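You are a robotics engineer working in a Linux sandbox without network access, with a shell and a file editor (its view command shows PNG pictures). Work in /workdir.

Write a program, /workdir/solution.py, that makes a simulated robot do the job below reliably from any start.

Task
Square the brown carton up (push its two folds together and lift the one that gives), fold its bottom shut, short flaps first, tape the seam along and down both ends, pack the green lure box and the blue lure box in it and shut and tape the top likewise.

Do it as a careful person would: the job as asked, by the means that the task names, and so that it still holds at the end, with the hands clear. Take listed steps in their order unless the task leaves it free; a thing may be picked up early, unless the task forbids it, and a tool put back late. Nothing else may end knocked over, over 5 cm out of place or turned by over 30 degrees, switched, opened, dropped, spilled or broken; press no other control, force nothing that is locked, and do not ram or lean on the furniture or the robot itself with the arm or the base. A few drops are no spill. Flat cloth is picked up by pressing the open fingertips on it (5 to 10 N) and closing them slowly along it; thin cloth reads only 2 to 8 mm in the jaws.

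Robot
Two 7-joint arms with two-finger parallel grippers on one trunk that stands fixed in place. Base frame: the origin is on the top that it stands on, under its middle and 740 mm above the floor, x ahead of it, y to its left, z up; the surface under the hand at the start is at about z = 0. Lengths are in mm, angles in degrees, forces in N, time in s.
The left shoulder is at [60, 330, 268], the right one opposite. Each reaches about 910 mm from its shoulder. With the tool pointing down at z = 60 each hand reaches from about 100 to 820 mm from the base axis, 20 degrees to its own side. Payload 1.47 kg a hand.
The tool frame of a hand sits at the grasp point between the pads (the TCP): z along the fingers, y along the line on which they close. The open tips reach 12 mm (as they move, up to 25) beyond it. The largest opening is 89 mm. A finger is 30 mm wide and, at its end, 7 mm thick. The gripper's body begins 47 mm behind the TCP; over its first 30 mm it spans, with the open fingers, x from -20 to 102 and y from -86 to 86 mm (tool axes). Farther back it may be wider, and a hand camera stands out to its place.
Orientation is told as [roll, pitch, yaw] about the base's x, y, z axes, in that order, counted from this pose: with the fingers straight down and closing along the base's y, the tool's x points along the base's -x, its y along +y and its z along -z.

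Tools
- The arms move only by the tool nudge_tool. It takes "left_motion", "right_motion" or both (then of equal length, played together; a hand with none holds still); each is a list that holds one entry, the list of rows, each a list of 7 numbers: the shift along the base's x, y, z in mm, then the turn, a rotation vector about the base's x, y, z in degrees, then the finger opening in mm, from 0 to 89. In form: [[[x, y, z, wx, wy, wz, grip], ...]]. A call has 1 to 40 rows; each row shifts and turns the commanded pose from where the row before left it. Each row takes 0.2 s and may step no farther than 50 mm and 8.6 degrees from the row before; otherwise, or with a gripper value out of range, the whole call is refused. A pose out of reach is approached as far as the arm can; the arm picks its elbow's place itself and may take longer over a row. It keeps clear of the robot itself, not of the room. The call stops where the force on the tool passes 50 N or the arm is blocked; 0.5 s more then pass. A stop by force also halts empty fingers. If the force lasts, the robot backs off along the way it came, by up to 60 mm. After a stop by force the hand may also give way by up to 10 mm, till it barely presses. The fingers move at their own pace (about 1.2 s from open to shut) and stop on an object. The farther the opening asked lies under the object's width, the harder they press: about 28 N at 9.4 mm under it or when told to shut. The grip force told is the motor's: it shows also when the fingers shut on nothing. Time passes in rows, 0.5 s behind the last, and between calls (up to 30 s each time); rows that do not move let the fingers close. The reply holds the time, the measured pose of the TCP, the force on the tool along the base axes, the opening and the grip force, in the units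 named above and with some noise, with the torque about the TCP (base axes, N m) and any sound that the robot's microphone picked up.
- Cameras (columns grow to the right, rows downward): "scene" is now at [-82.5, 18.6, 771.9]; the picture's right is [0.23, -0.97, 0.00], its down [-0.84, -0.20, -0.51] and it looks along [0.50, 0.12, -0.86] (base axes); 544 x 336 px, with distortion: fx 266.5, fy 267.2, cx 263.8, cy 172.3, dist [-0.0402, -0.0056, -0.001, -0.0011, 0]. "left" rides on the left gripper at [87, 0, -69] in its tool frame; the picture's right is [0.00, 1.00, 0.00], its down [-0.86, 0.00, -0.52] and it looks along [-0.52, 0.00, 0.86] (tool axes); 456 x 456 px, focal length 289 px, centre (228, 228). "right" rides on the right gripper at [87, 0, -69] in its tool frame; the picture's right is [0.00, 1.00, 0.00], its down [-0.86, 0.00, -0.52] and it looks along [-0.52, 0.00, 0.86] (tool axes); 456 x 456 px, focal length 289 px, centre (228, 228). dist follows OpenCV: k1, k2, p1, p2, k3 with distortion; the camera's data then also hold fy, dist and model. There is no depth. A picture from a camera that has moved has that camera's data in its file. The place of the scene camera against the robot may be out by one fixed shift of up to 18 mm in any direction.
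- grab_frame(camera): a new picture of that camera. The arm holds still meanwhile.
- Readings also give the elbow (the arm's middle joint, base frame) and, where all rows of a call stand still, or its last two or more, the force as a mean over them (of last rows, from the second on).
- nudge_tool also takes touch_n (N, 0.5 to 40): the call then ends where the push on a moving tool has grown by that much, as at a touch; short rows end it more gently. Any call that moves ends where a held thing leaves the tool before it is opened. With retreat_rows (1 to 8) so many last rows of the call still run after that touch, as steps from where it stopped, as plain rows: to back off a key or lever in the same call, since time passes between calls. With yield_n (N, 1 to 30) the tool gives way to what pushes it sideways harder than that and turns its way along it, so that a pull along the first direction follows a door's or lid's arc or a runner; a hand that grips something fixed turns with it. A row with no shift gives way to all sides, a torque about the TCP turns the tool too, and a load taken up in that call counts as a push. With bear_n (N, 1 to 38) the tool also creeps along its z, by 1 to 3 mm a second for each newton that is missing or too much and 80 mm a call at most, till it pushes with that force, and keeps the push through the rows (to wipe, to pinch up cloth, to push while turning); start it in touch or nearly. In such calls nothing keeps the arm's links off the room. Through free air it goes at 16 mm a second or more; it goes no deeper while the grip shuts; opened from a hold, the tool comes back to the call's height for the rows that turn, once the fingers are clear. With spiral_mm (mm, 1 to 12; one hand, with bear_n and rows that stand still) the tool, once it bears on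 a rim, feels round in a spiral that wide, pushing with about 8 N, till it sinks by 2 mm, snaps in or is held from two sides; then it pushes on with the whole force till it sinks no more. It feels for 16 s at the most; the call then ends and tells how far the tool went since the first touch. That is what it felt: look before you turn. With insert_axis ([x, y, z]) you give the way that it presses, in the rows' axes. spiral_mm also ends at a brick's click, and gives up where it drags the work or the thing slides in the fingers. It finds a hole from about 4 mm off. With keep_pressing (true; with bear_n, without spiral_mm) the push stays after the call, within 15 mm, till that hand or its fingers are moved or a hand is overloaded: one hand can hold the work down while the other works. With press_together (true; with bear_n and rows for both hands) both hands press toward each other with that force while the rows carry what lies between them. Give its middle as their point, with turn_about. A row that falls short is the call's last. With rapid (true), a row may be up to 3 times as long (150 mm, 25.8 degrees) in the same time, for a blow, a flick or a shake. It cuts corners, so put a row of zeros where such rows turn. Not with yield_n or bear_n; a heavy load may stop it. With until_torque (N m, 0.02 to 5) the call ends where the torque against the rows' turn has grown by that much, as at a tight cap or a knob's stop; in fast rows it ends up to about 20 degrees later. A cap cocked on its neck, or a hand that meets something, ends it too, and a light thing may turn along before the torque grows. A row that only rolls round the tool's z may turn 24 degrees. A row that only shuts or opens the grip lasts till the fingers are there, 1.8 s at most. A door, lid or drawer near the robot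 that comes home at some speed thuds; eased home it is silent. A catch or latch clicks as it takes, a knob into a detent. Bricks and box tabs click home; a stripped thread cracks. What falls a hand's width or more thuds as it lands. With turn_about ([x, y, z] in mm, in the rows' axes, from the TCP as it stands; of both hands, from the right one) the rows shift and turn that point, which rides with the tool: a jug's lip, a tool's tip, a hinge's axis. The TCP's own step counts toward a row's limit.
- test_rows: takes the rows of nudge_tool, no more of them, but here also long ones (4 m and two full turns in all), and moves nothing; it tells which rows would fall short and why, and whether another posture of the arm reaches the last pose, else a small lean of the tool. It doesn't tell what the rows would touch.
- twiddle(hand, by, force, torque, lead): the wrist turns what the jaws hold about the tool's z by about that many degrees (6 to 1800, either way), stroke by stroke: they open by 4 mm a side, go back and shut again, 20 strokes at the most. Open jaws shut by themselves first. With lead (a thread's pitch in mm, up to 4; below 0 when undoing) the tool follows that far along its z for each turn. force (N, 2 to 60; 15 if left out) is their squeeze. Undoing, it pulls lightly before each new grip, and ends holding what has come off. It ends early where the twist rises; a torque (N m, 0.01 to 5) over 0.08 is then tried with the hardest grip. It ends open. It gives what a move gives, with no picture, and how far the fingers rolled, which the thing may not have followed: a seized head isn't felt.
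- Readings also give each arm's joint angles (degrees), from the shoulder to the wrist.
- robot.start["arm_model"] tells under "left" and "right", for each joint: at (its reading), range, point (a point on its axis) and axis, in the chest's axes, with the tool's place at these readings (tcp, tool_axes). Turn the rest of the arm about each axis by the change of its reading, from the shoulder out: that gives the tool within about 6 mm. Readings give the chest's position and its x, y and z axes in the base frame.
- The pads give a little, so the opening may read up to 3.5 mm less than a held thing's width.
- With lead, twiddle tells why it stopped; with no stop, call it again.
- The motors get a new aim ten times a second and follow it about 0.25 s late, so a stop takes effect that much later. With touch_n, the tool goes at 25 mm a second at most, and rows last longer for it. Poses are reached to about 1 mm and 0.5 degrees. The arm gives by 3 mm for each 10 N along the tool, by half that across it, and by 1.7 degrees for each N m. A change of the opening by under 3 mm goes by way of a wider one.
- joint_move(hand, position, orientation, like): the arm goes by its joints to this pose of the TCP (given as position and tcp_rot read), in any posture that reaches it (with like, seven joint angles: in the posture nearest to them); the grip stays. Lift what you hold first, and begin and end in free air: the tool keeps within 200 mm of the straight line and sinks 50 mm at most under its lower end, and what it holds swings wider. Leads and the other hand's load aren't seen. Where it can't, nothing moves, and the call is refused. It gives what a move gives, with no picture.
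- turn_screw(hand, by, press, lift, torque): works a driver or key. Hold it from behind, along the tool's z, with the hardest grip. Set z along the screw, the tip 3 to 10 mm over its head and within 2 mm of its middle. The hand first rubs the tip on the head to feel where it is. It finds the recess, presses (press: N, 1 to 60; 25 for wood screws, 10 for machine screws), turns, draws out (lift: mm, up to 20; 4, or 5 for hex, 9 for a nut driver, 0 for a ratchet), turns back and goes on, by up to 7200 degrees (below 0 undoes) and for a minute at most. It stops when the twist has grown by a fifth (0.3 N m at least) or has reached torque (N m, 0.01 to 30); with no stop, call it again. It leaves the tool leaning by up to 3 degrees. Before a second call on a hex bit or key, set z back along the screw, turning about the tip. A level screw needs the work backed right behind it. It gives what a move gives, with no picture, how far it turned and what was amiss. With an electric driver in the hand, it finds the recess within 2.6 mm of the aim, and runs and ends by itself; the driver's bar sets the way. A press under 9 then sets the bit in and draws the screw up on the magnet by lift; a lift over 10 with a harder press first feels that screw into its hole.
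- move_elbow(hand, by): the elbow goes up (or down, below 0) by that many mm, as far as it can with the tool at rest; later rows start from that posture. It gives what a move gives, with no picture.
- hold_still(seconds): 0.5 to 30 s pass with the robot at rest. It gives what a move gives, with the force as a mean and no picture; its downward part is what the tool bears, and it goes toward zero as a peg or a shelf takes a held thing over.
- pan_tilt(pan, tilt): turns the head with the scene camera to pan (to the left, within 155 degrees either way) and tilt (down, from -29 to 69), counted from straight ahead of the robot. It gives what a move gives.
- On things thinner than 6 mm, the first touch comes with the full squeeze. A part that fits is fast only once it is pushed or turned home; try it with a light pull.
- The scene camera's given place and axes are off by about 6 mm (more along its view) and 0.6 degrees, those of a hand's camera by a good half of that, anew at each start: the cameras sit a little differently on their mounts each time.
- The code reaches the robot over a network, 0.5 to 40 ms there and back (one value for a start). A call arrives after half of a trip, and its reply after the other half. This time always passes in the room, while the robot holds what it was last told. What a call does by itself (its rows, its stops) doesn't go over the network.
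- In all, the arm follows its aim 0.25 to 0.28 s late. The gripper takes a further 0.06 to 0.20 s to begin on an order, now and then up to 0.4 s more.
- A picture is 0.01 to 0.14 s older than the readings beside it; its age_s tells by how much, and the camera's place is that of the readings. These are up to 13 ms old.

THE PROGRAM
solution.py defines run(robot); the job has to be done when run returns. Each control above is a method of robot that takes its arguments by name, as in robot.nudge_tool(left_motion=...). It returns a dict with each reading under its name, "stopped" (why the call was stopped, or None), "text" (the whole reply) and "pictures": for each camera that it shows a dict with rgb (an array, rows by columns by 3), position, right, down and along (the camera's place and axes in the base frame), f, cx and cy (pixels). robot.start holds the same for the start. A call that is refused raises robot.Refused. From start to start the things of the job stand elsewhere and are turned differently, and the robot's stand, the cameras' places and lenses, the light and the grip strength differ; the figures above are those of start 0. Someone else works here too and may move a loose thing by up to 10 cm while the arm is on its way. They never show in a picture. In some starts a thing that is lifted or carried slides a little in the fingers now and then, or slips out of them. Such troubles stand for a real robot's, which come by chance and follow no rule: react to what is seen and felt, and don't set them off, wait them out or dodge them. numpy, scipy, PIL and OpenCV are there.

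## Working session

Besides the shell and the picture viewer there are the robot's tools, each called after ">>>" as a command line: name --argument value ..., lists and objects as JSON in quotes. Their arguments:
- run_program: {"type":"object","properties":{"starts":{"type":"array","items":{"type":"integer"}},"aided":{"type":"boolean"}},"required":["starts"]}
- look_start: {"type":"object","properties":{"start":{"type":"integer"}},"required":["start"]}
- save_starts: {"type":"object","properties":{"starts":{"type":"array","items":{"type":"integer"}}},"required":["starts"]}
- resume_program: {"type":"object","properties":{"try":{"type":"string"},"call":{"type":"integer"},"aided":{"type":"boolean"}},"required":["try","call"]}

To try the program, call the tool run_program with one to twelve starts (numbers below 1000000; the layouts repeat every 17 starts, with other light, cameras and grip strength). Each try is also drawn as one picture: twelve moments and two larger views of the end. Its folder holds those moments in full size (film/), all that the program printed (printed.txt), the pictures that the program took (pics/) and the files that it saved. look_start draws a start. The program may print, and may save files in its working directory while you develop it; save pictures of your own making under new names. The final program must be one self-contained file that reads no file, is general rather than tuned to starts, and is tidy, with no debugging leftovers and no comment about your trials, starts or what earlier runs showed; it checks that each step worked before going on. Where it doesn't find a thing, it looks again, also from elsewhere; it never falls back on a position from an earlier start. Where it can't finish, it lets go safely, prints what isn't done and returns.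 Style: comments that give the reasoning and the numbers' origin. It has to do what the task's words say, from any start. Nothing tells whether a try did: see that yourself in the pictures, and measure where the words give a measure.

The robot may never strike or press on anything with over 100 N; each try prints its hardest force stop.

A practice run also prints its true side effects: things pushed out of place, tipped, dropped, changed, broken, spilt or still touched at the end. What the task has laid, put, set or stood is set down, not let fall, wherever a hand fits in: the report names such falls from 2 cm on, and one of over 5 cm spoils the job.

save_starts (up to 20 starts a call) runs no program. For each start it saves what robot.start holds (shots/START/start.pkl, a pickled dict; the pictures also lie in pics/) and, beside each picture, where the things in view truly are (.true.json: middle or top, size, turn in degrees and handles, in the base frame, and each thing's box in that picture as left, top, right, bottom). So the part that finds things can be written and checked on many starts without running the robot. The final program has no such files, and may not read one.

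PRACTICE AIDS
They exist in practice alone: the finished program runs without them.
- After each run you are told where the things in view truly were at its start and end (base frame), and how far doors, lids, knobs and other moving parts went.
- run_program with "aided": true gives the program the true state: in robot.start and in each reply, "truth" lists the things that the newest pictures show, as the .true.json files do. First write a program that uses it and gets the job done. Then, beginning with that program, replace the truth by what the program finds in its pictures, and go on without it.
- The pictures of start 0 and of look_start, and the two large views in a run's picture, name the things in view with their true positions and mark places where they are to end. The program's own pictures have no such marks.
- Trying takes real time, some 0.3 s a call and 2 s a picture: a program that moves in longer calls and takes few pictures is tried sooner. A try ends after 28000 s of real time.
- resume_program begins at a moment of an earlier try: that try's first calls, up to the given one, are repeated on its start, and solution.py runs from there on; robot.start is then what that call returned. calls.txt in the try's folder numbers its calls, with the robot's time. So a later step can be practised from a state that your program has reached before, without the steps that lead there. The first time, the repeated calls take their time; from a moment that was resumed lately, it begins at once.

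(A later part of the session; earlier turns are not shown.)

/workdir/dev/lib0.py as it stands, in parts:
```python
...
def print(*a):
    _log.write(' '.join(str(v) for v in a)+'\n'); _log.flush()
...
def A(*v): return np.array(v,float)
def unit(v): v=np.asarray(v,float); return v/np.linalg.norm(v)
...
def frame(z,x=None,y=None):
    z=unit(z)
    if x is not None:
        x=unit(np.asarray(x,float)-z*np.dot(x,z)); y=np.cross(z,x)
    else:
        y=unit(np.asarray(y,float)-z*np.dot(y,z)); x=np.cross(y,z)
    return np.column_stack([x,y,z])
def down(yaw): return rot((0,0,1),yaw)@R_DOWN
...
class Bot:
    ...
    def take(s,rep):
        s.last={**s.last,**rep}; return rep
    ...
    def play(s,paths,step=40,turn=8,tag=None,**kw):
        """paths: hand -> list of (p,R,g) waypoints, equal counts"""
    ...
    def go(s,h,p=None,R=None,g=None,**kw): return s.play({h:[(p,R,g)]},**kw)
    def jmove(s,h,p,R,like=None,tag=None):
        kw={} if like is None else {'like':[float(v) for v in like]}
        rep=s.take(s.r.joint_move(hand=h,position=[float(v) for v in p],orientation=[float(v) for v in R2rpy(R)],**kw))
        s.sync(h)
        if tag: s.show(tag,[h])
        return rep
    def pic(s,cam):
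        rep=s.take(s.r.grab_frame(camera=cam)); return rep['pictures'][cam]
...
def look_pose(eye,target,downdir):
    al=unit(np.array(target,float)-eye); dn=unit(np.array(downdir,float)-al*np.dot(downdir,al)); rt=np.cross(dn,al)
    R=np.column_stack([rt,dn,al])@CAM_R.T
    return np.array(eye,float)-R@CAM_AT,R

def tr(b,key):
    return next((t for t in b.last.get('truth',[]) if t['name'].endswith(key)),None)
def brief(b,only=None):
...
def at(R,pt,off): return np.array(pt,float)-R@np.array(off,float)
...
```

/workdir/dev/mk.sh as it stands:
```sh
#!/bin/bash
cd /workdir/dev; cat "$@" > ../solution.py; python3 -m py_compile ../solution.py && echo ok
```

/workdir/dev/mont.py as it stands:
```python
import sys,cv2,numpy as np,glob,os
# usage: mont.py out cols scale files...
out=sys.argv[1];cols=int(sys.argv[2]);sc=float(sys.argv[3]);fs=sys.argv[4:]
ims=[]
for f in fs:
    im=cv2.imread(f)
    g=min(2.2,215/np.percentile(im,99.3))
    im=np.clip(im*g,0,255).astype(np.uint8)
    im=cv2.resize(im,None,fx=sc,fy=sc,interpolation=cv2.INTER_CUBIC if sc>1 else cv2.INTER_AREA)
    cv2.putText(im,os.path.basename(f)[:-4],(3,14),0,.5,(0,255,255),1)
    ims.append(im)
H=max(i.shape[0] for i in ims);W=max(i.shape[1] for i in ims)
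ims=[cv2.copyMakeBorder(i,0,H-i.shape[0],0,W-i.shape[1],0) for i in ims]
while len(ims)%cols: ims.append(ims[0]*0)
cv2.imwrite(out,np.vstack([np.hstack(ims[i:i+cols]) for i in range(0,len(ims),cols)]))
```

>>> resume_program --try "008_start12" --call 43 --aided true

```text
start 12: the program ran to its end; ended at 70 s after 22 calls; force stops 1, the hardest at 62 N; side effects: none; picture: runs/009_start12/film.png
truly, at the start (base frame, mm): green lure box middle [311.0, 236.0, 16.0], turned -118.0 degrees; brown carton inside top [129.0, -136.0, 79.0], turned -67.0 degrees; blue lure box middle [183.0, 260.0, 16.0], turned 107.0 degrees; carton leaflet middle [584.0, -159.0, 133.0], turned -89.0 degrees; red sock middle [437.0, 363.0, 22.0]; teal t-shirt middle [626.0, -580.0, 39.0]; shirt basket middle [622.0, -576.0, 35.0], turned -90.0 degrees; yellow wiping cloth middle [581.0, 176.0, 22.0]; brown carton back top flap middle [297.0, -226.0, 11.0], turned to 0.0 degrees (shut 90.0, open 0.0); washing basket middle [622.0, 264.0, 25.0], turned -90.0 degrees; blue wiping cloth middle [624.0, 318.0, 21.0]; brown carton back wall middle [222.0, -259.0, 11.0], turned to 178.0 degrees (shut 90.0, open 0.0); red sock middle [420.0, -670.0, 24.0]; red tape gun middle [177.0, -525.0, 29.0], turned 1.0 degrees; brown carton left top flap middle [220.0, -58.0, 8.0], turned to 0.0 degrees (shut 90.0, open 0.0); brown carton front top flap middle [237.0, -89.0, 2.0], turned to 0.0 degrees (shut 90.0, open 0.0)
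truly, at the end (base frame, mm): brown carton middle [160.0, -108.0, 2.0], turned -66.0 degrees; brown carton inside top [127.0, -123.0, 79.0], turned -66.0 degrees; blue lure box middle [183.0, 260.0, 16.0], turned 107.0 degrees; brown carton left wall middle [146.0, -76.0, 9.0], turned to 2.0 degrees (shut 90.0, open 0.0); brown carton left bottom flap middle [75.0, -108.0, 10.0], turned to -1.0 degrees (shut 90.0, open 0.0); brown carton left top flap middle [216.0, -44.0, 8.0], turned to -0.1 degrees (shut 90.0, open 0.0); brown carton front bottom flap middle [86.0, -141.0, 4.0], turned to 1.1 degrees (shut 90.0, open 0.0); brown carton front top flap middle [234.0, -74.0, 2.0], turned to 0.5 degrees (shut 90.0, open 0.0); brown carton right wall middle [237.0, -277.0, 5.0], turned to 2.0 degrees (shut 90.0, open 0.0); brown carton back wall middle [222.0, -245.0, 11.0], turned to 178.0 degrees (shut 90.0, open 0.0); brown carton right bottom flap middle [166.0, -308.0, 5.0], turned to -1.1 degrees (shut 90.0, open 0.0); brown carton right top flap middle [307.0, -245.0, 4.0], turned to 0.4 degrees (shut 90.0, open 0.0); brown carton back bottom flap middle [148.0, -278.0, 11.0], turned to 1.6 degrees (shut 90.0, open 0.0); brown carton back top flap middle [296.0, -211.0, 11.0], turned to -0.1 degrees (shut 90.0, open 0.0); red tape gun middle [177.0, -525.0, 29.0], turned 1.0 degrees; carton leaflet middle [584.0, -159.0, 133.0], turned -89.0 degrees
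truly, parts that move: brown carton back top flap turns from 90 (shut) to 0 (open) degrees: 0 at the start, -0.1 to 0 on the way, -0.1 at the end; brown carton back wall turns from 90 (shut) to 0 (open) degrees: 178 at the start, 170.2 to 178 on the way, 178 at the end; brown carton left top flap turns from 90 (shut) to 0 (open) degrees: 0 at the start, -0.1 to 0 on the way, -0.1 at the end; brown carton front top flap turns from 90 (shut) to 0 (open) degrees: 0 at the start, 0 to 0.5 on the way, 0.5 at the end; brown carton left wall turns from 90 (shut) to 0 (open) degrees: 2 at the start, 2 to 9.8 on the way, 2 at the end; brown carton right wall turns from 90 (shut) to 0 (open) degrees: 2 at the start, 2 to 9.8 on the way, 2 at the end; brown carton left bottom flap turns from 90 (shut) to 0 (open) degrees: 0 at the start, -1 to 0 on the way, -1 at the end; brown carton right bottom flap turns from 90 (shut) to 0 (open) degrees: -0 at the start, -12.1 to -0 on the way, -1.1 at the end
```

```bash
cd /workdir; dev/pr; tail -3 runs/008_start12/calls.txt
```

```text
/workdir/runs/009_start12
[push] t=38.1 
     right [271.4, -359.6, 46.1] [-0.5, 1.9, 113.4] F [12.1, -27.0, 2.8] M [-0.51, -0.19, 0.04] w 0.3 20.7 q [-21, -33, 24, 180, 23, 31, 46]
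[20] t=39.2 
     right [268.6, -355.7, 71.7] [-0.6, 2.6, 113.5] F [17.0, -35.2, -3.6] M [-0.77, -0.41, 0.01] w 0.3 21.2 q [-20, -44, 24, 180, 21, 42, 47]
      T bw:170.7@[264,-342,55] lw:9.3@[174,-142,39] rw:9.3@[205,-209,20]
[40] t=40.3 stopped in row 3 (right hand): the force on the tool passed its limit at 62 N (the readings are from after the
     right [267.5, -353.3, 83.7] [-0.9, 3.6, 113.5] F [0.1, 1.0, 1.7] M [-0.03, 0.02, 0.01] w 0.3 21.8 q [-19, -49, 24, 180, 21, 46, 48]
     ['stops so far: 1, the hardest at 62 N']
      T bw:178.0@[267,-345,9] lw:2.0@[177,-144,10] rw:2.0@[206,-208,4]
[60] t=42.3 
     right [240.1, -293.4, 149.6] [-0.7, 3.4, 113.5] F [1.7, 0.3, 0.3] M [0.02, 0.03, -0.01] w 0.3 21.6 q [-9, -71, 25, 174, 22, 73, 60]
     ['stops so far: 1, the hardest at 62 N']
      T bw:178.0@[267,-345,9] lw:2.0@[177,-144,10] rw:2.0@[206,-208,4]
[80] t=44.0 
     right [219.3, -249.5, 166.6] [-0.6, 3.4, 113.5] F [-0.2, 0.4, -0.9] M [0.01, -0.02, 0.03] w 0.3 22.4 q [-2, -75, 30, 171, 26, 81, 69]
     ['stops so far: 1, the hardest at 62 N']
      T bw:178.0@[267,-345,9] lw:2.0@[177,-144,10]
[90] t=45.2 
     right [209.6, -225.2, 169.5] [-0.7, 3.4, 113.5] F [-0.4, -0.1, 0.2] M [-0.03, -0.03, 0.04] w 0.3 21.4 q [0, -76, 34, 169, 30, 83, 73]
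     ['stops so far: 1, the hardest at 62 N']
      T bw:178.0@[267,-345,9] lw:2.0@[177,-144,10]
[back] t=46.3 
     right [221.3, -253.2, 169.0] [-0.6, 3.2, 113.5] F [0.5, -0.5, -0.3] M [0.02, 0.01, 0.0] w 0.3 22.3 q [-2, -75, 29, 171, 25, 81, 68]
     ['stops so far: 1, the hardest at 62 N']
      T bw:178.0@[267,-345,9] lw:2.0@[177,-144,10]
[back] t=47.5 
     right [233.6, -280.9, 169.6] [-0.6, 3.2, 113.4] F [-0.3, -0.7, 0.7] M [-0.03, 0.02, 0.01] w 0.3 21.5 q [-7, -72, 25, 171, 21, 78, 63]
     ['stops so far: 1, the hardest at 62 N']
      T bw:178.0@[267,-345,9] lw:2.0@[177,-144,10]
[back] t=48.6 
     right [246.9, -307.2, 169.4] [-0.6, 3.2, 113.5] F [-0.1, 0.8, -0.5] M [-0.02, -0.02, 0.0] w 0.3 22.3 q [-12, -69, 21, 171, 18, 74, 58]
     ['stops so far: 1, the hardest at 62 N']
      T bw:178.0@[267,-345,9] lw:2.0@[177,-144,10] rw:2.0@[206,-208,4]
[back] t=49.8 
     right [258.9, -334.8, 169.4] [-0.6, 3.2, 113.5] F [0.0, 0.6, -0.8] M [-0.02, -0.01, 0.01] w 0.3 22.2 q [-17, -64, 18, 170, 15, 71, 52]
     ['stops so far: 1, the hardest at 62 N']
      T bw:178.0@[267,-345,9] lw:2.0@[177,-144,10] rw:2.0@[206,-208,4]
      T bw:178.0@[267,-345,9] lw:2.0@[177,-144,10] rw:2.0@[206,-208,4]
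41 36.5 s grab_frame
42 37.2 s nudge_tool
43 37.2 s grab_frame
```

```bash
cd /workdir/dev && cat > e3.py <<'EOF'
def flat(b):
    w=tr(b,'back wall'); pr=A(*w['pivot']); v=unit(-A(*w['axis'])); u=np.cross(Z,v); pr[2]=0
    return pr,u,v
def run(robot):
    b=Bot(robot)
    b.take(robot.pan_tilt(pan=-15,tilt=62))
    b.pic('scene')
    pr,u,v=flat(b); c=pr+u*240; yaw=np.degrees(np.arctan2(v[1],v[0]))
    b.go('left',c+Z*200,down(yaw-90),tag='above')
    b.go('left',c+Z*30)
    b.go('left',c+Z*10,touch_n=3,step=3)
    b.go('left',b.p['left']+A(0,0,-3),tag='press')
    b.go('left',A(290,-45,b.p['left'][2]),down(-90),step=15,tag='drag')
    b.go('left',b.p['left']+A(0,0,150),g=0,tag='up')
    b.pic('left');brief(b,'bw')
    pr,u,v=flat(b); pl=pr+370*u
    RL=frame(-Z,x=u); RR=frame(-Z,x=-u)
    E=(-15,0,24.5)
    b.go('left',at(RL,pl+u*15+Z*150,E),RL,tag='jl')
    b.go('right',(400,-300,250),down(0),g=0)
    b.jmove('right',at(RR,pr-u*15+Z*150,E),RR,like=[-40,-40,50,160,50,60,50],tag='jr')
    b.play({'left':[(at(RL,pl+u*15+Z*8,E),RL,0),(at(RL,pl+u*15+Z*1,E),RL,0)],'right':[(at(RR,pr-u*15+Z*8,E),RR,0),(at(RR,pr-u*15+Z*1,E),RR,0)]},step=20,tag='down')
    b.go('left',at(RL,pl+Z*1,E),step=5,tag='l in')
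    b.go('right',at(RR,pr+u*10+Z*1,E),step=3,touch_n=8,tag='r in')
    p0=b.p['right'].copy()
    b.go('right',p0+u*14,step=3,tag='push')
    b.pic('right');brief(b,'bw lw rw')
    def arc(th):
        t=np.radians(th); return -u*(150*np.cos(t)+4*np.sin(t))+Z*150*np.sin(t)+u*np.interp(th,[2,10,30],[14,14,5])
    def to(a,c,tag):
        b.play({'right':[(p0+u*14+arc(t)-arc(2),None,None) for t in np.linspace(a,c,int(abs(c-a)/3)+2)[1:]]},tag=tag)
        b.pic('right');brief(b,'bw lw rw')
    to(2,10,'10');to(10,20,'20');to(20,40,'40');to(40,60,'60');to(60,80,'80');to(80,90,'90')
    for k in range(3):
        b.go('right',b.p['right']-u*30,step=10,tag='back')
        b.pic('right');brief(b,'bw lw rw')
    b.take(robot.hold_still(seconds=20))
    b.pic('right');brief(b,'bw lw rw');b.pic('scene')
EOF
./mk.sh lib0.py kin.py e3.py
```

```text
ok
```

>>> run_program --starts '[12]' --aided true

```text
start 12: the program ran to its end; ended at 61 s after 38 calls; force stops 1, the hardest at 64 N; side effects: none; picture: runs/010_start12/film.png
truly, at the start (base frame, mm): green lure box middle [311.0, 236.0, 16.0], turned -118.0 degrees; brown carton inside top [129.0, -136.0, 79.0], turned -67.0 degrees; blue lure box middle [183.0, 260.0, 16.0], turned 107.0 degrees; carton leaflet middle [584.0, -159.0, 133.0], turned -89.0 degrees; red sock middle [437.0, 363.0, 22.0]; teal t-shirt middle [626.0, -580.0, 39.0]; shirt basket middle [622.0, -576.0, 35.0], turned -90.0 degrees; yellow wiping cloth middle [581.0, 176.0, 22.0]; brown carton back top flap middle [297.0, -226.0, 11.0], turned to 0.0 degrees (shut 90.0, open 0.0); washing basket middle [622.0, 264.0, 25.0], turned -90.0 degrees; blue wiping cloth middle [624.0, 318.0, 21.0]; brown carton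 back wall middle [222.0, -259.0, 11.0], turned to 178.0 degrees (shut 90.0, open 0.0); red sock middle [420.0, -670.0, 24.0]; red tape gun middle [177.0, -525.0, 29.0], turned 1.0 degrees; brown carton left top flap middle [220.0, -58.0, 8.0], turned to 0.0 degrees (shut 90.0, open 0.0); brown carton front top flap middle [237.0, -89.0, 2.0], turned to 0.0 degrees (shut 90.0, open 0.0)
truly, at the end (base frame, mm): green lure box middle [311.0, 236.0, 16.0], turned -118.0 degrees; brown carton inside top [237.0, -31.0, 79.0], turned -89.0 degrees; blue lure box middle [183.0, 260.0, 16.0], turned 107.0 degrees; brown carton left wall middle [273.0, 25.0, 55.0], turned to 41.7 degrees (shut 90.0, open 0.0); brown carton left top flap middle [351.0, 26.0, 55.0], turned to 0.4 degrees (shut 90.0, open 0.0); brown carton left bottom flap middle [196.0, 23.0, 55.0], turned to 0.3 degrees (shut 90.0, open 0.0); brown carton right wall middle [278.0, -198.0, 52.0], turned to 41.7 degrees (shut 90.0, open 0.0); brown carton back wall middle [277.0, -143.0, 105.0], turned to 138.3 degrees (shut 90.0, open 0.0); brown carton front top flap middle [356.0, -29.0, 2.0], turned to 0.7 degrees (shut 90.0, open 0.0); brown carton right bottom flap middle [200.0, -199.0, 52.0], turned to -0.0 degrees (shut 90.0, open 0.0); brown carton right top flap middle [355.0, -196.0, 52.0], turned to -0.0 degrees (shut 90.0, open 0.0); brown carton back bottom flap middle [195.0, -144.0, 105.0], turned to 0.1 degrees (shut 90.0, open 0.0); brown carton back top flap middle [358.0, -141.0, 105.0], turned to 0.0 degrees (shut 90.0, open 0.0); brown carton front bottom flap middle [193.0, -32.0, 2.0], turned to 0.3 degrees (shut 90.0, open 0.0); red tape gun middle [177.0, -525.0, 29.0], turned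 1.0 degrees; red sock middle [437.0, 363.0, 22.0]
truly, parts that move: brown carton back top flap turns from 90 (shut) to 0 (open) degrees: 0 at the start, 0 to 0 on the way, 0 at the end; brown carton back wall turns from 90 (shut) to 0 (open) degrees: 178 at the start, 89.7 to 178 on the way, 138.3 at the end; brown carton left top flap turns from 90 (shut) to 0 (open) degrees: 0 at the start, 0 to 0.4 on the way, 0.4 at the end; brown carton front top flap turns from 90 (shut) to 0 (open) degrees: 0 at the start, 0 to 0.7 on the way, 0.7 at the end; brown carton left wall turns from 90 (shut) to 0 (open) degrees: 2 at the start, 2 to 90.4 on the way, 41.7 at the end; brown carton left bottom flap turns from 90 (shut) to 0 (open) degrees: 0 at the start, 0 to 0.4 on the way, 0.3 at the end; brown carton front bottom flap turns from 90 (shut) to 0 (open) degrees: 0 at the start, 0 to 0.3 on the way, 0.3 at the end; brown carton back bottom flap turns from 90 (shut) to 0 (open) degrees: 0 at the start, 0 to 0.1 on the way, 0.1 at the end
```

```bash
cd /workdir; dev/pr
```

```text
/workdir/runs/010_start12
[above] t=4.4 
     left [168.5, -141.4, 199.3] [-0.2, 0.1, -66.4] F [-0.5, 0.9, -0.1] M [0.0, -0.02, 0.01] w 88.8 0.1 q [128, 7, -53, 116, 7, 59, -174]
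[press] t=7.9 
     left [170.5, -140.7, 24.2] [-0.1, -0.1, -66.3] F [-1.0, 1.2, 6.0] M [0.0, -0.05, 0.03] w 88.8 0.2 q [88, 22, -11, 125, 8, 32, -175]
[drag] t=10.7 
     left [289.5, -47.6, 24.1] [0.2, -0.5, -90.3] F [-0.9, -1.4, 5.2] M [-0.1, 0.17, 0.09] w 88.8 0.6 q [-5, 36, 62, 131, -51, 42, -175]
[up] t=12.2 
     left [289.7, -45.3, 172.6] [0.0, -0.1, -90.3] F [-0.1, 0.2, 0.3] M [-0.02, 0.02, 0.01] w 0.2 1.2 q [-26, 46, 98, 125, -48, 71, -175]
      T bw:178.0@[279,-292,9]
[jl] t=13.5 
     left [283.3, 107.8, 173.2] [0.2, -0.4, -90.7] F [1.0, 0.0, -0.8] M [-0.01, 0.03, 0.03] w 0.2 21.9 q [-55, 74, 117, 146, -58, 91, -175]
[jr] t=19.7 
     right [278.7, -322.3, 174.4] [-0.1, 0.1, 89.5] F [0.1, 0.3, 0.4] M [0.01, 0.04, 0.0] w 0.0 21.9 q [-35, -62, 33, 164, 30, 75, 64]
[down] t=22.4 
     left [282.2, 107.4, 24.5] [0.1, 0.0, -90.8] F [-0.1, -0.1, 0.2] M [0.02, 0.05, -0.04] w 0.2 22.1 q [-53, 75, 89, 153, -83, 76, -171]
     right [278.9, -321.4, 26.2] [0.0, 0.1, 89.6] F [-0.1, 0.1, -1.7] M [-0.01, -0.02, -0.01] w 0.0 21.6 q [-18, -23, 31, 178, 29, 25, 74]
[l in] t=23.6 
     left [282.5, 92.3, 24.3] [0.1, 0.0, -90.8] F [0.4, -0.6, 0.9] M [0.01, -0.02, 0.01] w 0.2 21.1 q [-49, 75, 89, 151, -83, 77, -169]
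[r in] t=25.7 stopped in row 8 (right hand): the force on the tool changed by as much as was asked; the commanded pose now l
     right [278.7, -305.5, 26.0] [0.0, 0.1, 89.6] F [0.2, -1.1, 0.2] M [0.0, 0.01, 0.0] w 0.0 21.1 q [-15, -23, 33, 177, 30, 25, 77]
[push] t=27.3 
     right [276.3, -298.3, 26.0] [0.1, 0.9, 89.1] F [-1.1, -24.6, 4.0] M [-0.43, 0.02, 0.01] w 0.0 20.7 q [-14, -24, 35, 177, 31, 25, 80]
      T bw:178.0@[277,-284,9] lw:2.0@[280,-64,9] rw:2.0@[279,-134,4]
[10] t=28.4 
     right [275.9, -296.2, 45.5] [0.2, 0.9, 89.1] F [-0.1, -20.6, 1.2] M [-0.39, 0.03, -0.03] w 0.0 21.3 q [-13, -31, 34, 177, 30, 33, 81]
      T bw:170.7@[276,-281,28] lw:9.3@[280,-61,28] rw:9.3@[279,-133,4]
[20] t=29.8 
     right [277.4, -292.1, 71.2] [0.0, 0.6, 89.4] F [0.5, -12.1, 2.3] M [-0.23, -0.01, 0.01] w 0.0 21.0 q [-11, -39, 30, 176, 27, 42, 82]
      T bw:160.4@[278,-276,54] lw:19.6@[280,-56,54] rw:19.6@[279,-135,4]
[40] t=31.8 
     right [278.8, -269.8, 118.2] [0.0, 0.3, 89.5] F [-0.2, -7.5, 4.8] M [-0.1, 0.01, 0.0] w 0.0 20.9 q [-9, -48, 29, 171, 25, 56, 86]
      T bw:139.7@[279,-253,100] lw:40.3@[281,-33,101] rw:40.3@[280,-138,4]
[60] t=33.7 
     right [278.9, -229.8, 150.7] [0.0, 0.2, 89.6] F [0.3, -1.7, 1.0] M [-0.05, 0.04, 0.03] w 0.0 21.2 q [-6, -50, 31, 165, 26, 63, 92]
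      T bw:117.6@[279,-212,136] lw:62.4@[281,8,137] rw:62.4@[280,-142,4]
[80] t=35.7 
     right [279.4, -188.1, 168.8] [0.1, 0.8, 89.0] F [0.4, -24.2, 6.6] M [-0.36, 0.05, 0.01] w 0.0 21.1 q [-5, -48, 36, 159, 28, 66, 99]
      T bw:90.0@[280,-170,154] lw:90.1@[283,50,154] rw:90.1@[280,-170,4]
[90] t=37.1 stopped in row 4 (left hand): the force on the tool passed its limit at 64 N (the readings are from after the 
     right [278.0, -179.4, 167.2] [0.6, 2.6, 88.5] F [0.2, -8.2, 1.6] M [-0.11, 0.08, 0.02] w 0.0 20.7 q [-5, -46, 39, 157, 27, 66, 102]
     ['stops so far: 1, the hardest at 64 N']
      T bw:89.7@[278,-161,154] lw:90.4@[272,59,154] rw:90.4@[277,-162,4]
[back] t=38.2 
     right [277.9, -207.1, 167.8] [0.5, 2.4, 88.6] F [0.3, -0.2, -0.4] M [-0.03, 0.02, -0.04] w 0.0 22.0 q [-6, -49, 35, 160, 25, 67, 98]
     ['stops so far: 1, the hardest at 64 N']
      T bw:109.0@[277,-189,145] lw:71.0@[273,31,146] rw:71.0@[276,-141,4]
[back] t=39.4 
     right [277.7, -237.2, 167.2] [0.5, 2.4, 88.6] F [-0.3, 0.0, 0.0] M [-0.03, 0.03, 0.01] w 0.0 21.8 q [-7, -51, 30, 162, 23, 67, 94]
     ['stops so far: 1, the hardest at 64 N']
      T bw:138.3@[279,-252,103] lw:41.7@[274,-33,104] rw:41.7@[277,-141,4]
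[back] t=40.5 
     right [277.0, -267.2, 166.9] [0.5, 2.3, 88.5] F [-0.9, -0.5, 0.2] M [0.01, -0.02, 0.0] w 0.0 21.4 q [-9, -53, 26, 164, 20, 68, 90]
     ['stops so far: 1, the hardest at 64 N']
      T bw:138.3@[279,-252,103] lw:41.7@[274,-33,104] rw:41.7@[277,-141,4]
      T bw:138.3@[279,-252,103] lw:41.7@[274,-33,104] rw:41.7@[277,-141,4]
```

```bash
cd /workdir/dev && cat > e5.py <<'EOF'
def run(robot):
    b=Bot(robot)
    b.go('right',(400,-400,300),down(0))
    def look(eye,t,dn,tag):
        p,R=look_pose(A(*eye),A(*t),dn)
        b.go('right',p,R,tag=tag); b.pic('right'); brief(b,'red')
    look((280,-510,330),(280,-510,0),X,'top')
    look((190,-550,230),(190,-550,0),X,'handle')
    look((390,-490,220),(390,-490,0),X,'roller')
    look((440,-490,200),(380,-490,30),X,'roller2')
    look((380,-360,200),(380,-490,30),X,'roller3')
    look((260,-400,250),(200,-540,30),X,'handle2')
    look((300,-600,270),(250,-520,30),X,'handle3')
    look((150,-560,230),(220,-540,30),X,'handle4')
EOF
./mk.sh lib0.py kin.py e5.py
```

```text
ok
```

>>> run_program --starts '[7]' --aided true

```text
start 7: the program ran to its end; ended at 15 s after 17 calls; force stops 0; side effects: none; picture: runs/011_start7/film.png
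truly, at the start (base frame, mm): green lure box middle [192.0, 120.0, 16.0], turned 162.0 degrees; brown carton inside top [113.0, -149.0, 79.0], turned -72.0 degrees; blue lure box middle [249.0, 267.0, 16.0], turned 92.0 degrees; carton leaflet middle [596.0, -173.0, 133.0], turned -96.0 degrees; brown carton back top flap middle [272.0, -254.0, 11.0], turned to 0.0 degrees (shut 90.0, open 0.0); yellow wiping cloth middle [581.0, 176.0, 22.0]; brown carton back wall middle [195.0, -280.0, 11.0], turned to 178.0 degrees (shut 90.0, open 0.0); brown carton front top flap middle [225.0, -112.0, 2.0], turned to 0.0 degrees (shut 90.0, open 0.0); brown carton left top flap middle [210.0, -80.0, 8.0], turned to 0.0 degrees (shut 90.0, open 0.0); red sock middle [437.0, 363.0, 22.0]; red tape gun middle [275.0, -505.0, 29.0], turned 17.0 degrees; washing basket middle [622.0, 264.0, 25.0], turned -90.0 degrees; brown carton back bottom flap middle [118.0, -305.0, 11.0], turned to 0.0 degrees (shut 90.0, open 0.0); brown carton left wall middle [137.0, -104.0, 8.0], turned to 2.0 degrees (shut 90.0, open 0.0); blue wiping cloth middle [623.0, 319.0, 21.0]
truly, at the end (base frame, mm): green lure box middle [192.0, 120.0, 16.0], turned 162.0 degrees; brown carton inside top [113.0, -149.0, 79.0], turned -72.0 degrees; blue lure box middle [249.0, 267.0, 16.0], turned 92.0 degrees; red tape gun middle [275.0, -505.0, 29.0], turned 17.0 degrees; red sock middle [421.0, -670.0, 24.0]; brown carton right bottom flap middle [133.0, -337.0, 4.0], turned to -0.0 degrees (shut 90.0, open 0.0); brown carton right wall middle [206.0, -313.0, 4.0], turned to 2.0 degrees (shut 90.0, open 0.0); brown carton back bottom flap middle [118.0, -305.0, 11.0], turned to 0.0 degrees (shut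 90.0, open 0.0); brown carton right top flap middle [280.0, -288.0, 4.0], turned to -0.0 degrees (shut 90.0, open 0.0); brown carton back wall middle [195.0, -280.0, 11.0], turned to 178.0 degrees (shut 90.0, open 0.0); brown carton back top flap middle [272.0, -254.0, 11.0], turned to 0.0 degrees (shut 90.0, open 0.0); yellow wiping cloth middle [581.0, 176.0, 22.0]; brown carton left top flap middle [210.0, -80.0, 8.0], turned to 0.0 degrees (shut 90.0, open 0.0); red sock middle [437.0, 363.0, 22.0]; brown carton front top flap middle [225.0, -112.0, 2.0], turned to 0.0 degrees (shut 90.0, open 0.0); carton leaflet middle [595.0, -164.0, 133.0], turned -95.0 degrees
truly, parts that move: brown carton back top flap turns from 90 (shut) to 0 (open) degrees: 0 at the start, 0 to 0 on the way, 0 at the end; brown carton back wall turns from 90 (shut) to 0 (open) degrees: 178 at the start, 178 to 178 on the way, 178 at the end; brown carton front top flap turns from 90 (shut) to 0 (open) degrees: 0 at the start, 0 to 0 on the way, 0 at the end; brown carton left top flap turns from 90 (shut) to 0 (open) degrees: 0 at the start, 0 to 0 on the way, 0 at the end; brown carton back bottom flap turns from 90 (shut) to 0 (open) degrees: 0 at the start, 0 to 0 on the way, 0 at the end; brown carton left wall turns from 90 (shut) to 0 (open) degrees: 2 at the start, 2 to 2 on the way, 2 at the end; brown carton right top flap turns from 90 (shut) to 0 (open) degrees: -0 at the start, -0 to -0 on the way, -0 at the end; brown carton right wall turns from 90 (shut) to 0 (open) degrees: 2 at the start, 2 to 2 on the way, 2 at the end
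```

```bash
cd /workdir; dev/pr | grep -v '^ *T'; P=$(ls -d runs/* | tail -1)/pics; python3 dev/mont.py v/a.png 3 1.3 $(ls $P/*right.png | tail -8)
```

```text
/workdir/runs/011_start7
[top] t=2.9 
     right [318.2, -508.2, 227.3] [0.3, 31.1, 0.0] F [-0.1, -0.5, 0.1] M [0.04, -0.01, 0.03] w 88.8 0.1 q [70, -52, -72, 119, -41, 114, -164]
[handle] t=4.3 
     right [227.1, -552.0, 124.6] [0.3, 31.1, 0.0] F [0.0, 0.4, 0.2] M [0.0, -0.03, 0.0] w 88.8 0.0 q [51, -62, -77, 138, -56, 108, -169]
[roller] t=6.0 
     right [428.3, -487.8, 116.9] [0.1, 31.3, -0.1] F [-0.1, -0.3, -0.6] M [0.0, 0.0, 0.03] w 88.8 0.1 q [99, -59, -96, 106, -50, 105, -158]
[roller2] t=7.2 
     right [441.9, -489.9, 89.4] [-0.1, 50.7, -0.2] F [-0.2, 0.1, -0.1] M [-0.02, -0.03, 0.02] w 88.8 0.0 q [120, -66, -111, 84, -48, 121, -161]
[roller3] t=8.9 
     right [418.3, -423.8, 117.9] [-41.9, 24.2, -20.2] F [-0.2, 1.1, 0.7] M [-0.04, 0.0, 0.01] w 88.8 0.0 q [120, -49, -103, 114, -57, 111, -127]
[handle2] t=10.2 
     right [273.2, -459.1, 156.2] [-41.4, 35.9, -27.0] F [-0.1, 0.5, -0.2] M [0.0, 0.02, 0.0] w 88.8 0.1 q [88, -44, -85, 134, -46, 114, -131]
[handle3] t=13.5 stopped in row 7 (right hand): the arm was blocked (forearm on something outside); the commanded pose is now t
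     right [311.7, -548.4, 165.3] [19.7, 40.3, 13.6] F [-0.1, -0.1, -0.1] M [0.02, 0.01, -0.04] w 88.8 0.2 q [81, -69, -86, 108, -47, 126, -169]
     ['the right forearm leant on something, up to 92 N', 'hardest press of base, trunk or arm so far: 92 N', 'stops so far: 1']
[handle4] t=15.0 
     right [223.1, -552.2, 145.0] [5.8, 11.9, 1.1] F [-0.1, 0.9, 0.8] M [0.01, 0.01, 0.01] w 88.8 0.0 q [40, -89, -65, 143, -62, 114, -171]
     ['hardest press of base, trunk or arm so far: 92 N', 'stops so far: 1']
```

View /workdir/v/a.png

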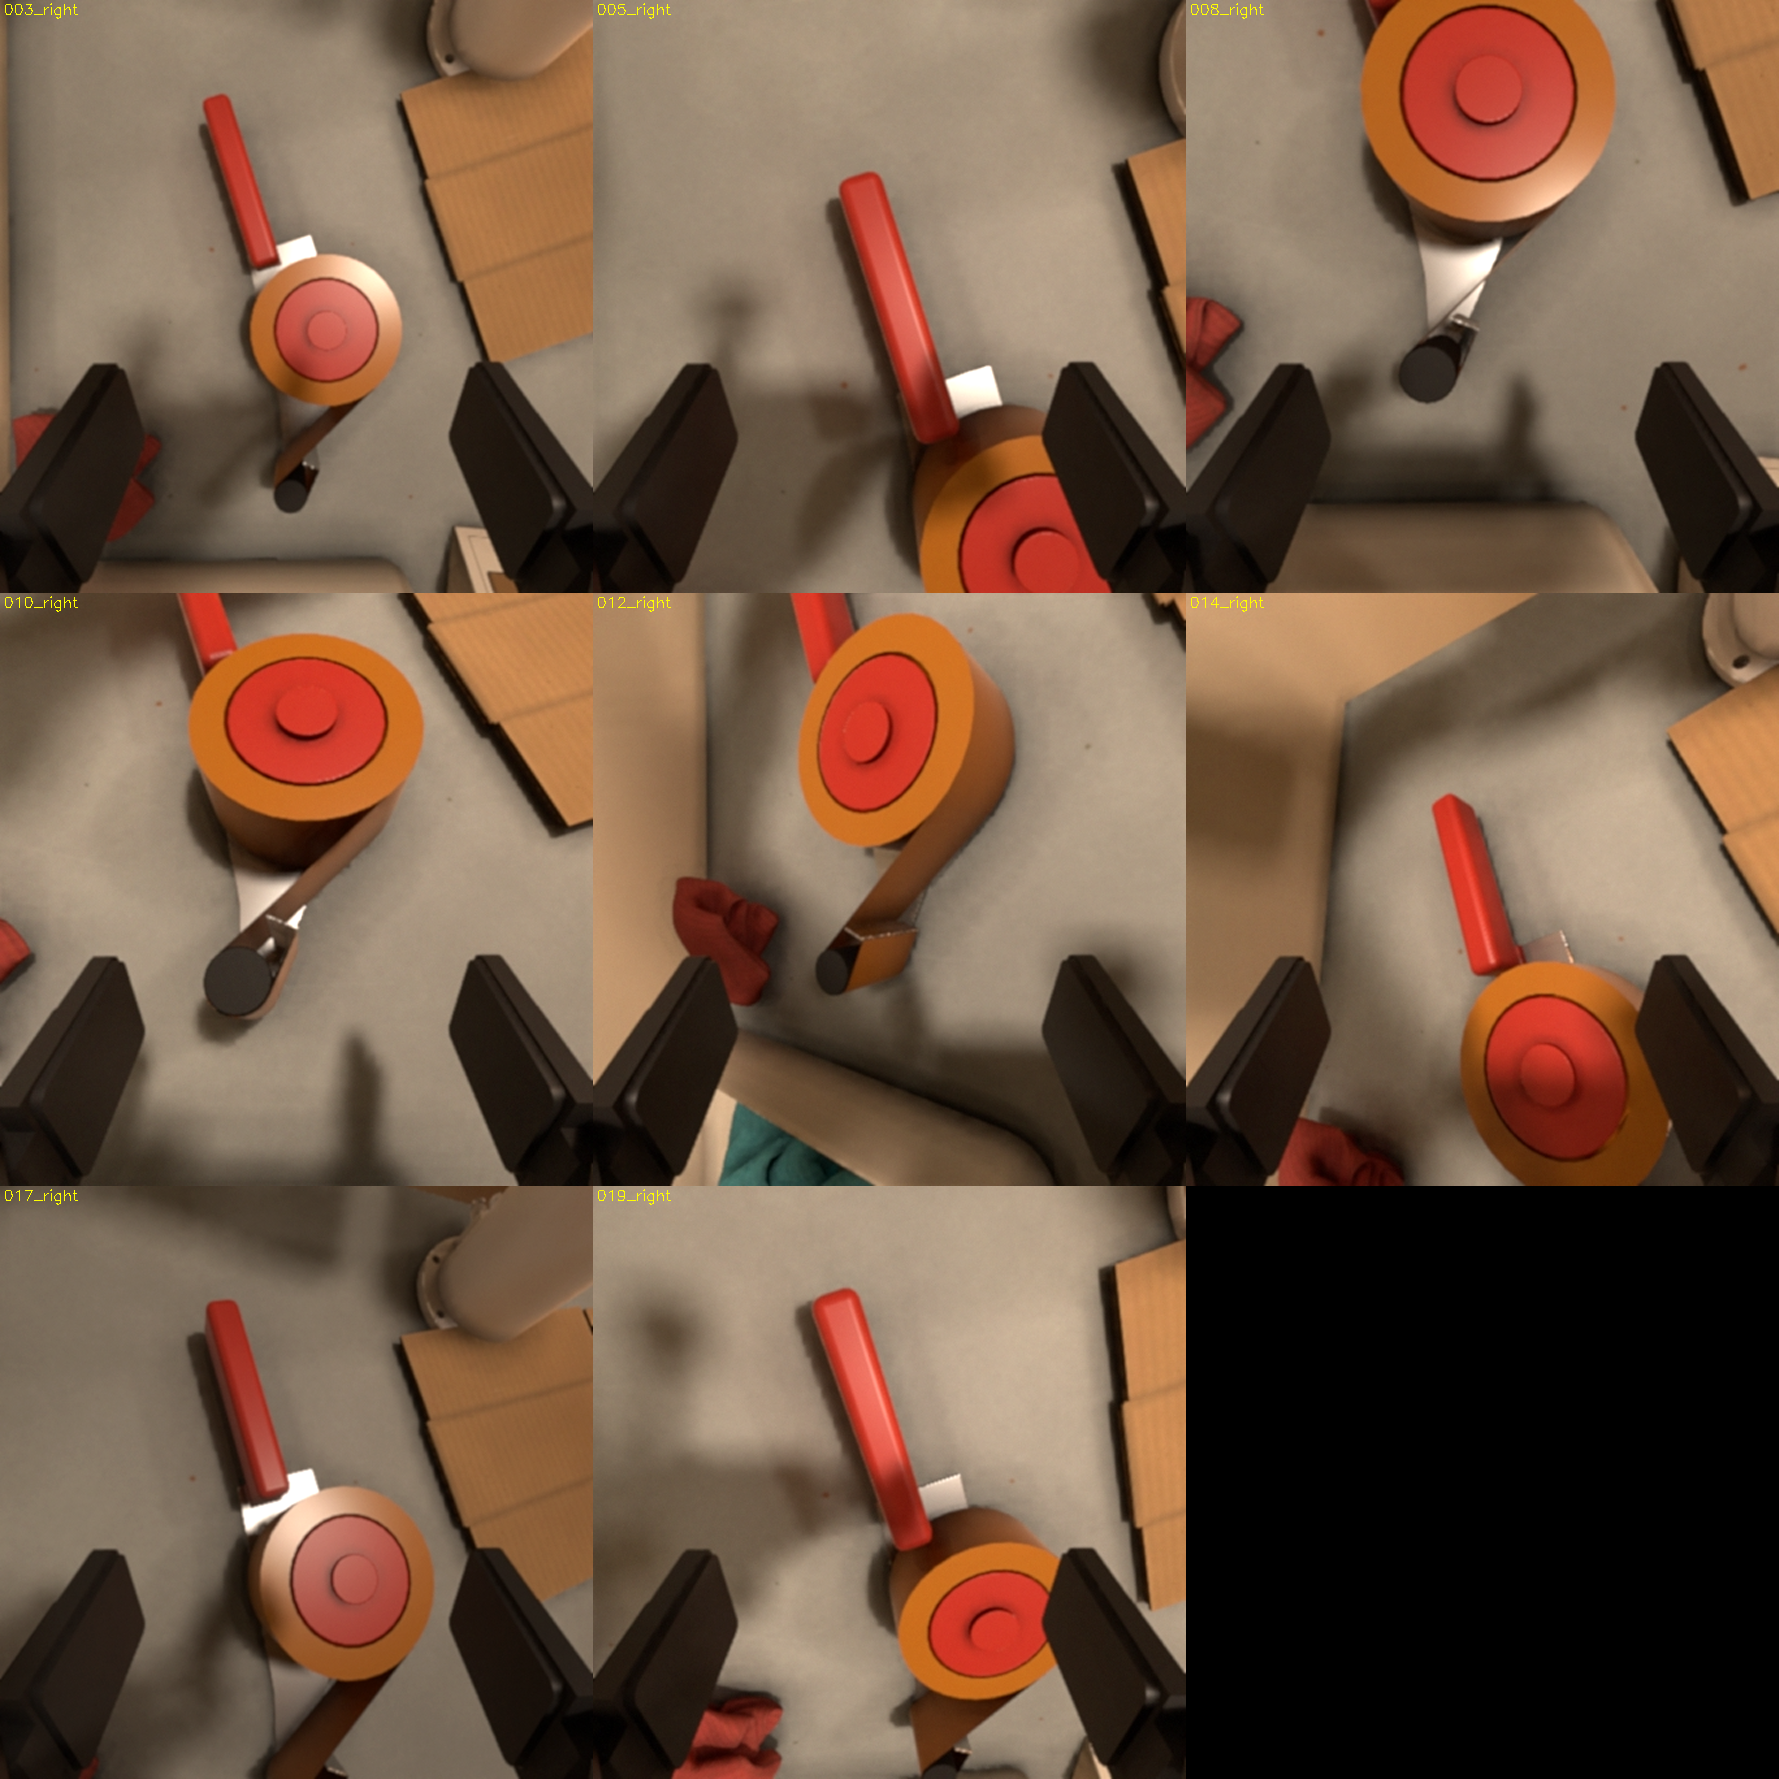

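```bash
cd /workdir/dev && cat > vis0.py <<'EOF'
import numpy as np, cv2, json
def load(f):
    c=json.load(open(f[:-4]+'.json'))
    for k in('position','right','down','along'): c[k]=np.array(c[k],float)
    c['rgb']=cv2.imread(f)[:,:,::-1].copy(); return c
def project(c,P):
    d=np.asarray(P,float)-c['position']; z=d@c['along']; x=d@c['right']/z; y=d@c['down']/z
    if 'dist' in c:
        k1,k2,p1,p2,k3=c['dist']; r=x*x+y*y; g=1+k1*r+k2*r*r+k3*r**3
        x,y=x*g+2*p1*x*y+p2*(r+2*x*x),y*g+p1*(r+2*y*y)+2*p2*x*y
    return np.stack([c['cx']+c['f']*x,c['cy']+c.get('fy',c['f'])*y],-1)
def ray(c,px):
    px=np.asarray(px,float); x=(px[...,0]-c['cx'])/c['f']; y=(px[...,1]-c['cy'])/c.get('fy',c['f'])
    return x[...,None]*c['right']+y[...,None]*c['down']+c['along']
def tri(obs):
    M=np.zeros((3,3));v=np.zeros(3)
    for c,px in obs:
        d=ray(c,px);d/=np.linalg.norm(d);Q=np.eye(3)-np.outer(d,d);M+=Q;v+=Q@c['position']
    p=np.linalg.solve(M,v); return p,[np.round(project(c,p)-px,1) for c,px in obs]
def ortho(c,o,ex,ey,xr,yr,s=1):
    gx,gy=np.meshgrid(np.arange(xr[0],xr[1],1/s),np.arange(yr[1],yr[0],-1/s))
    px=project(c,np.array(o,float)+gx[...,None]*np.array(ex)+gy[...,None]*np.array(ey)).astype(np.float32)-.5
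    return cv2.remap(c['rgb'],px[...,0],px[...,1],cv2.INTER_CUBIC)
def grid(im,xr,yr,s,step=10):
    im=np.clip(im[:,:,::-1]*min(2.5,220/np.percentile(im,99)),0,255).astype(np.uint8).copy()
    for x in range(int(np.ceil(xr[0]/step))*step,int(xr[1]),step):
        for y in range(int(np.ceil(yr[0]/step))*step,int(yr[1]),step):
            cv2.circle(im,(int((x-xr[0])*s),int((yr[1]-y)*s)),1,(255,255,0),-1)
        if x%(2*step)==0: cv2.putText(im,str(x),(int((x-xr[0])*s)-10,12),0,.4,(0,255,255),1)
    for y in range(int(np.ceil(yr[0]/step))*step,int(yr[1]),step):
        if y%(2*step)==0: cv2.putText(im,str(y),(0,int((yr[1]-y)*s)+4),0,.4,(0,255,255),1)
    return im
EOF
cat > t.py <<'EOF'
from vis0 import *
np.set_printoptions(precision=1,suppress=True)
P='../runs/011_start7/pics/'
C={n:load(P+f'{n:03d}_right.png') for n in(3,5,8,10,12,14,17,19)}
off={3:(0,0),5:(1,0),8:(2,0),10:(0,1),12:(1,1),14:(2,1),17:(0,2),19:(1,2)}
def O(n,x,y): return C[n],(np.array([x,y])-593*np.array(off[n]))/1.3
t=np.radians(17);a=np.array([np.cos(t),np.sin(t),0]);b=np.array([-a[1],a[0],0]);o=np.array([275,-505,0.])
for name,obs in dict(roller=[O(3,290,495),O(8,1427,373),O(10,236,981),O(12,831,971)],knob=[O(3,326,330),O(8,1488,88),O(10,305,712),O(12,865,730),O(14,1546,1074),O(17,355,1579),O(19,995,1631),O(5,1046,563)],
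   hend=[O(3,215,98),O(5,860,177),O(14,1443,800),O(17,222,1303),O(19,835,1293)],hfront=[O(3,266,263),O(5,936,436),O(14,1484,970),O(17,271,1494),O(19,913,1543)]).items():
    p,r=tri(obs);print(name,np.array([(p-o)@a,(p-o)@b,p[2]]),r)
ims=[]
for n,z in((3,54),(3,2),(5,44)):
    ims.append(grid(ortho(C[n],o+[0,0,z],a,b,(-170,170),(-75,75),3),(-170,170),(-75,75),3))
cv2.imwrite('../v/a.png',np.vstack(ims))
ims=[]
for n,z in((8,54),(8,4),(10,54),(12,54)):
    ims.append(grid(ortho(C[n],o+[0,0,z],a,b,(90,170),(-75,0),8),(90,170),(-75,0),8,5))
cv2.imwrite('../v/b.png',np.vstack([np.hstack(ims[:2]),np.hstack(ims[2:])]))
EOF
python3 t.py
```

```text
roller [141.1 -50.5  55.9] [array([ 0.2, -0.7]), array([-0.9,  2.1]), array([ 0.6, -1.2]), array([ 0. , -0.1])]
knob [34.  11.7 63. ] [array([2.4, 0.4]), array([1.4, 4.5]), array([2.9, 0.9]), array([-3.3,  4.1]), array([-4.2, -4. ]), array([ 2.4, -3.5]), array([-1.1,  2. ]), array([-2.3, -4. ])]
hend [-158.8  -16.9   42.5] [array([1.6, 1.2]), array([-2.4, -1.3]), array([ 0.1, -0.9]), array([ 1.4, -0.3]), array([-2.5,  1.9])]
hfront [-26.  -18.1  43.2] [array([0.4, 1.5]), array([-2.1, -3. ]), array([-0.2, -0.4]), array([ 3.3, -0.6]), array([-2.2,  1.5])]
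```

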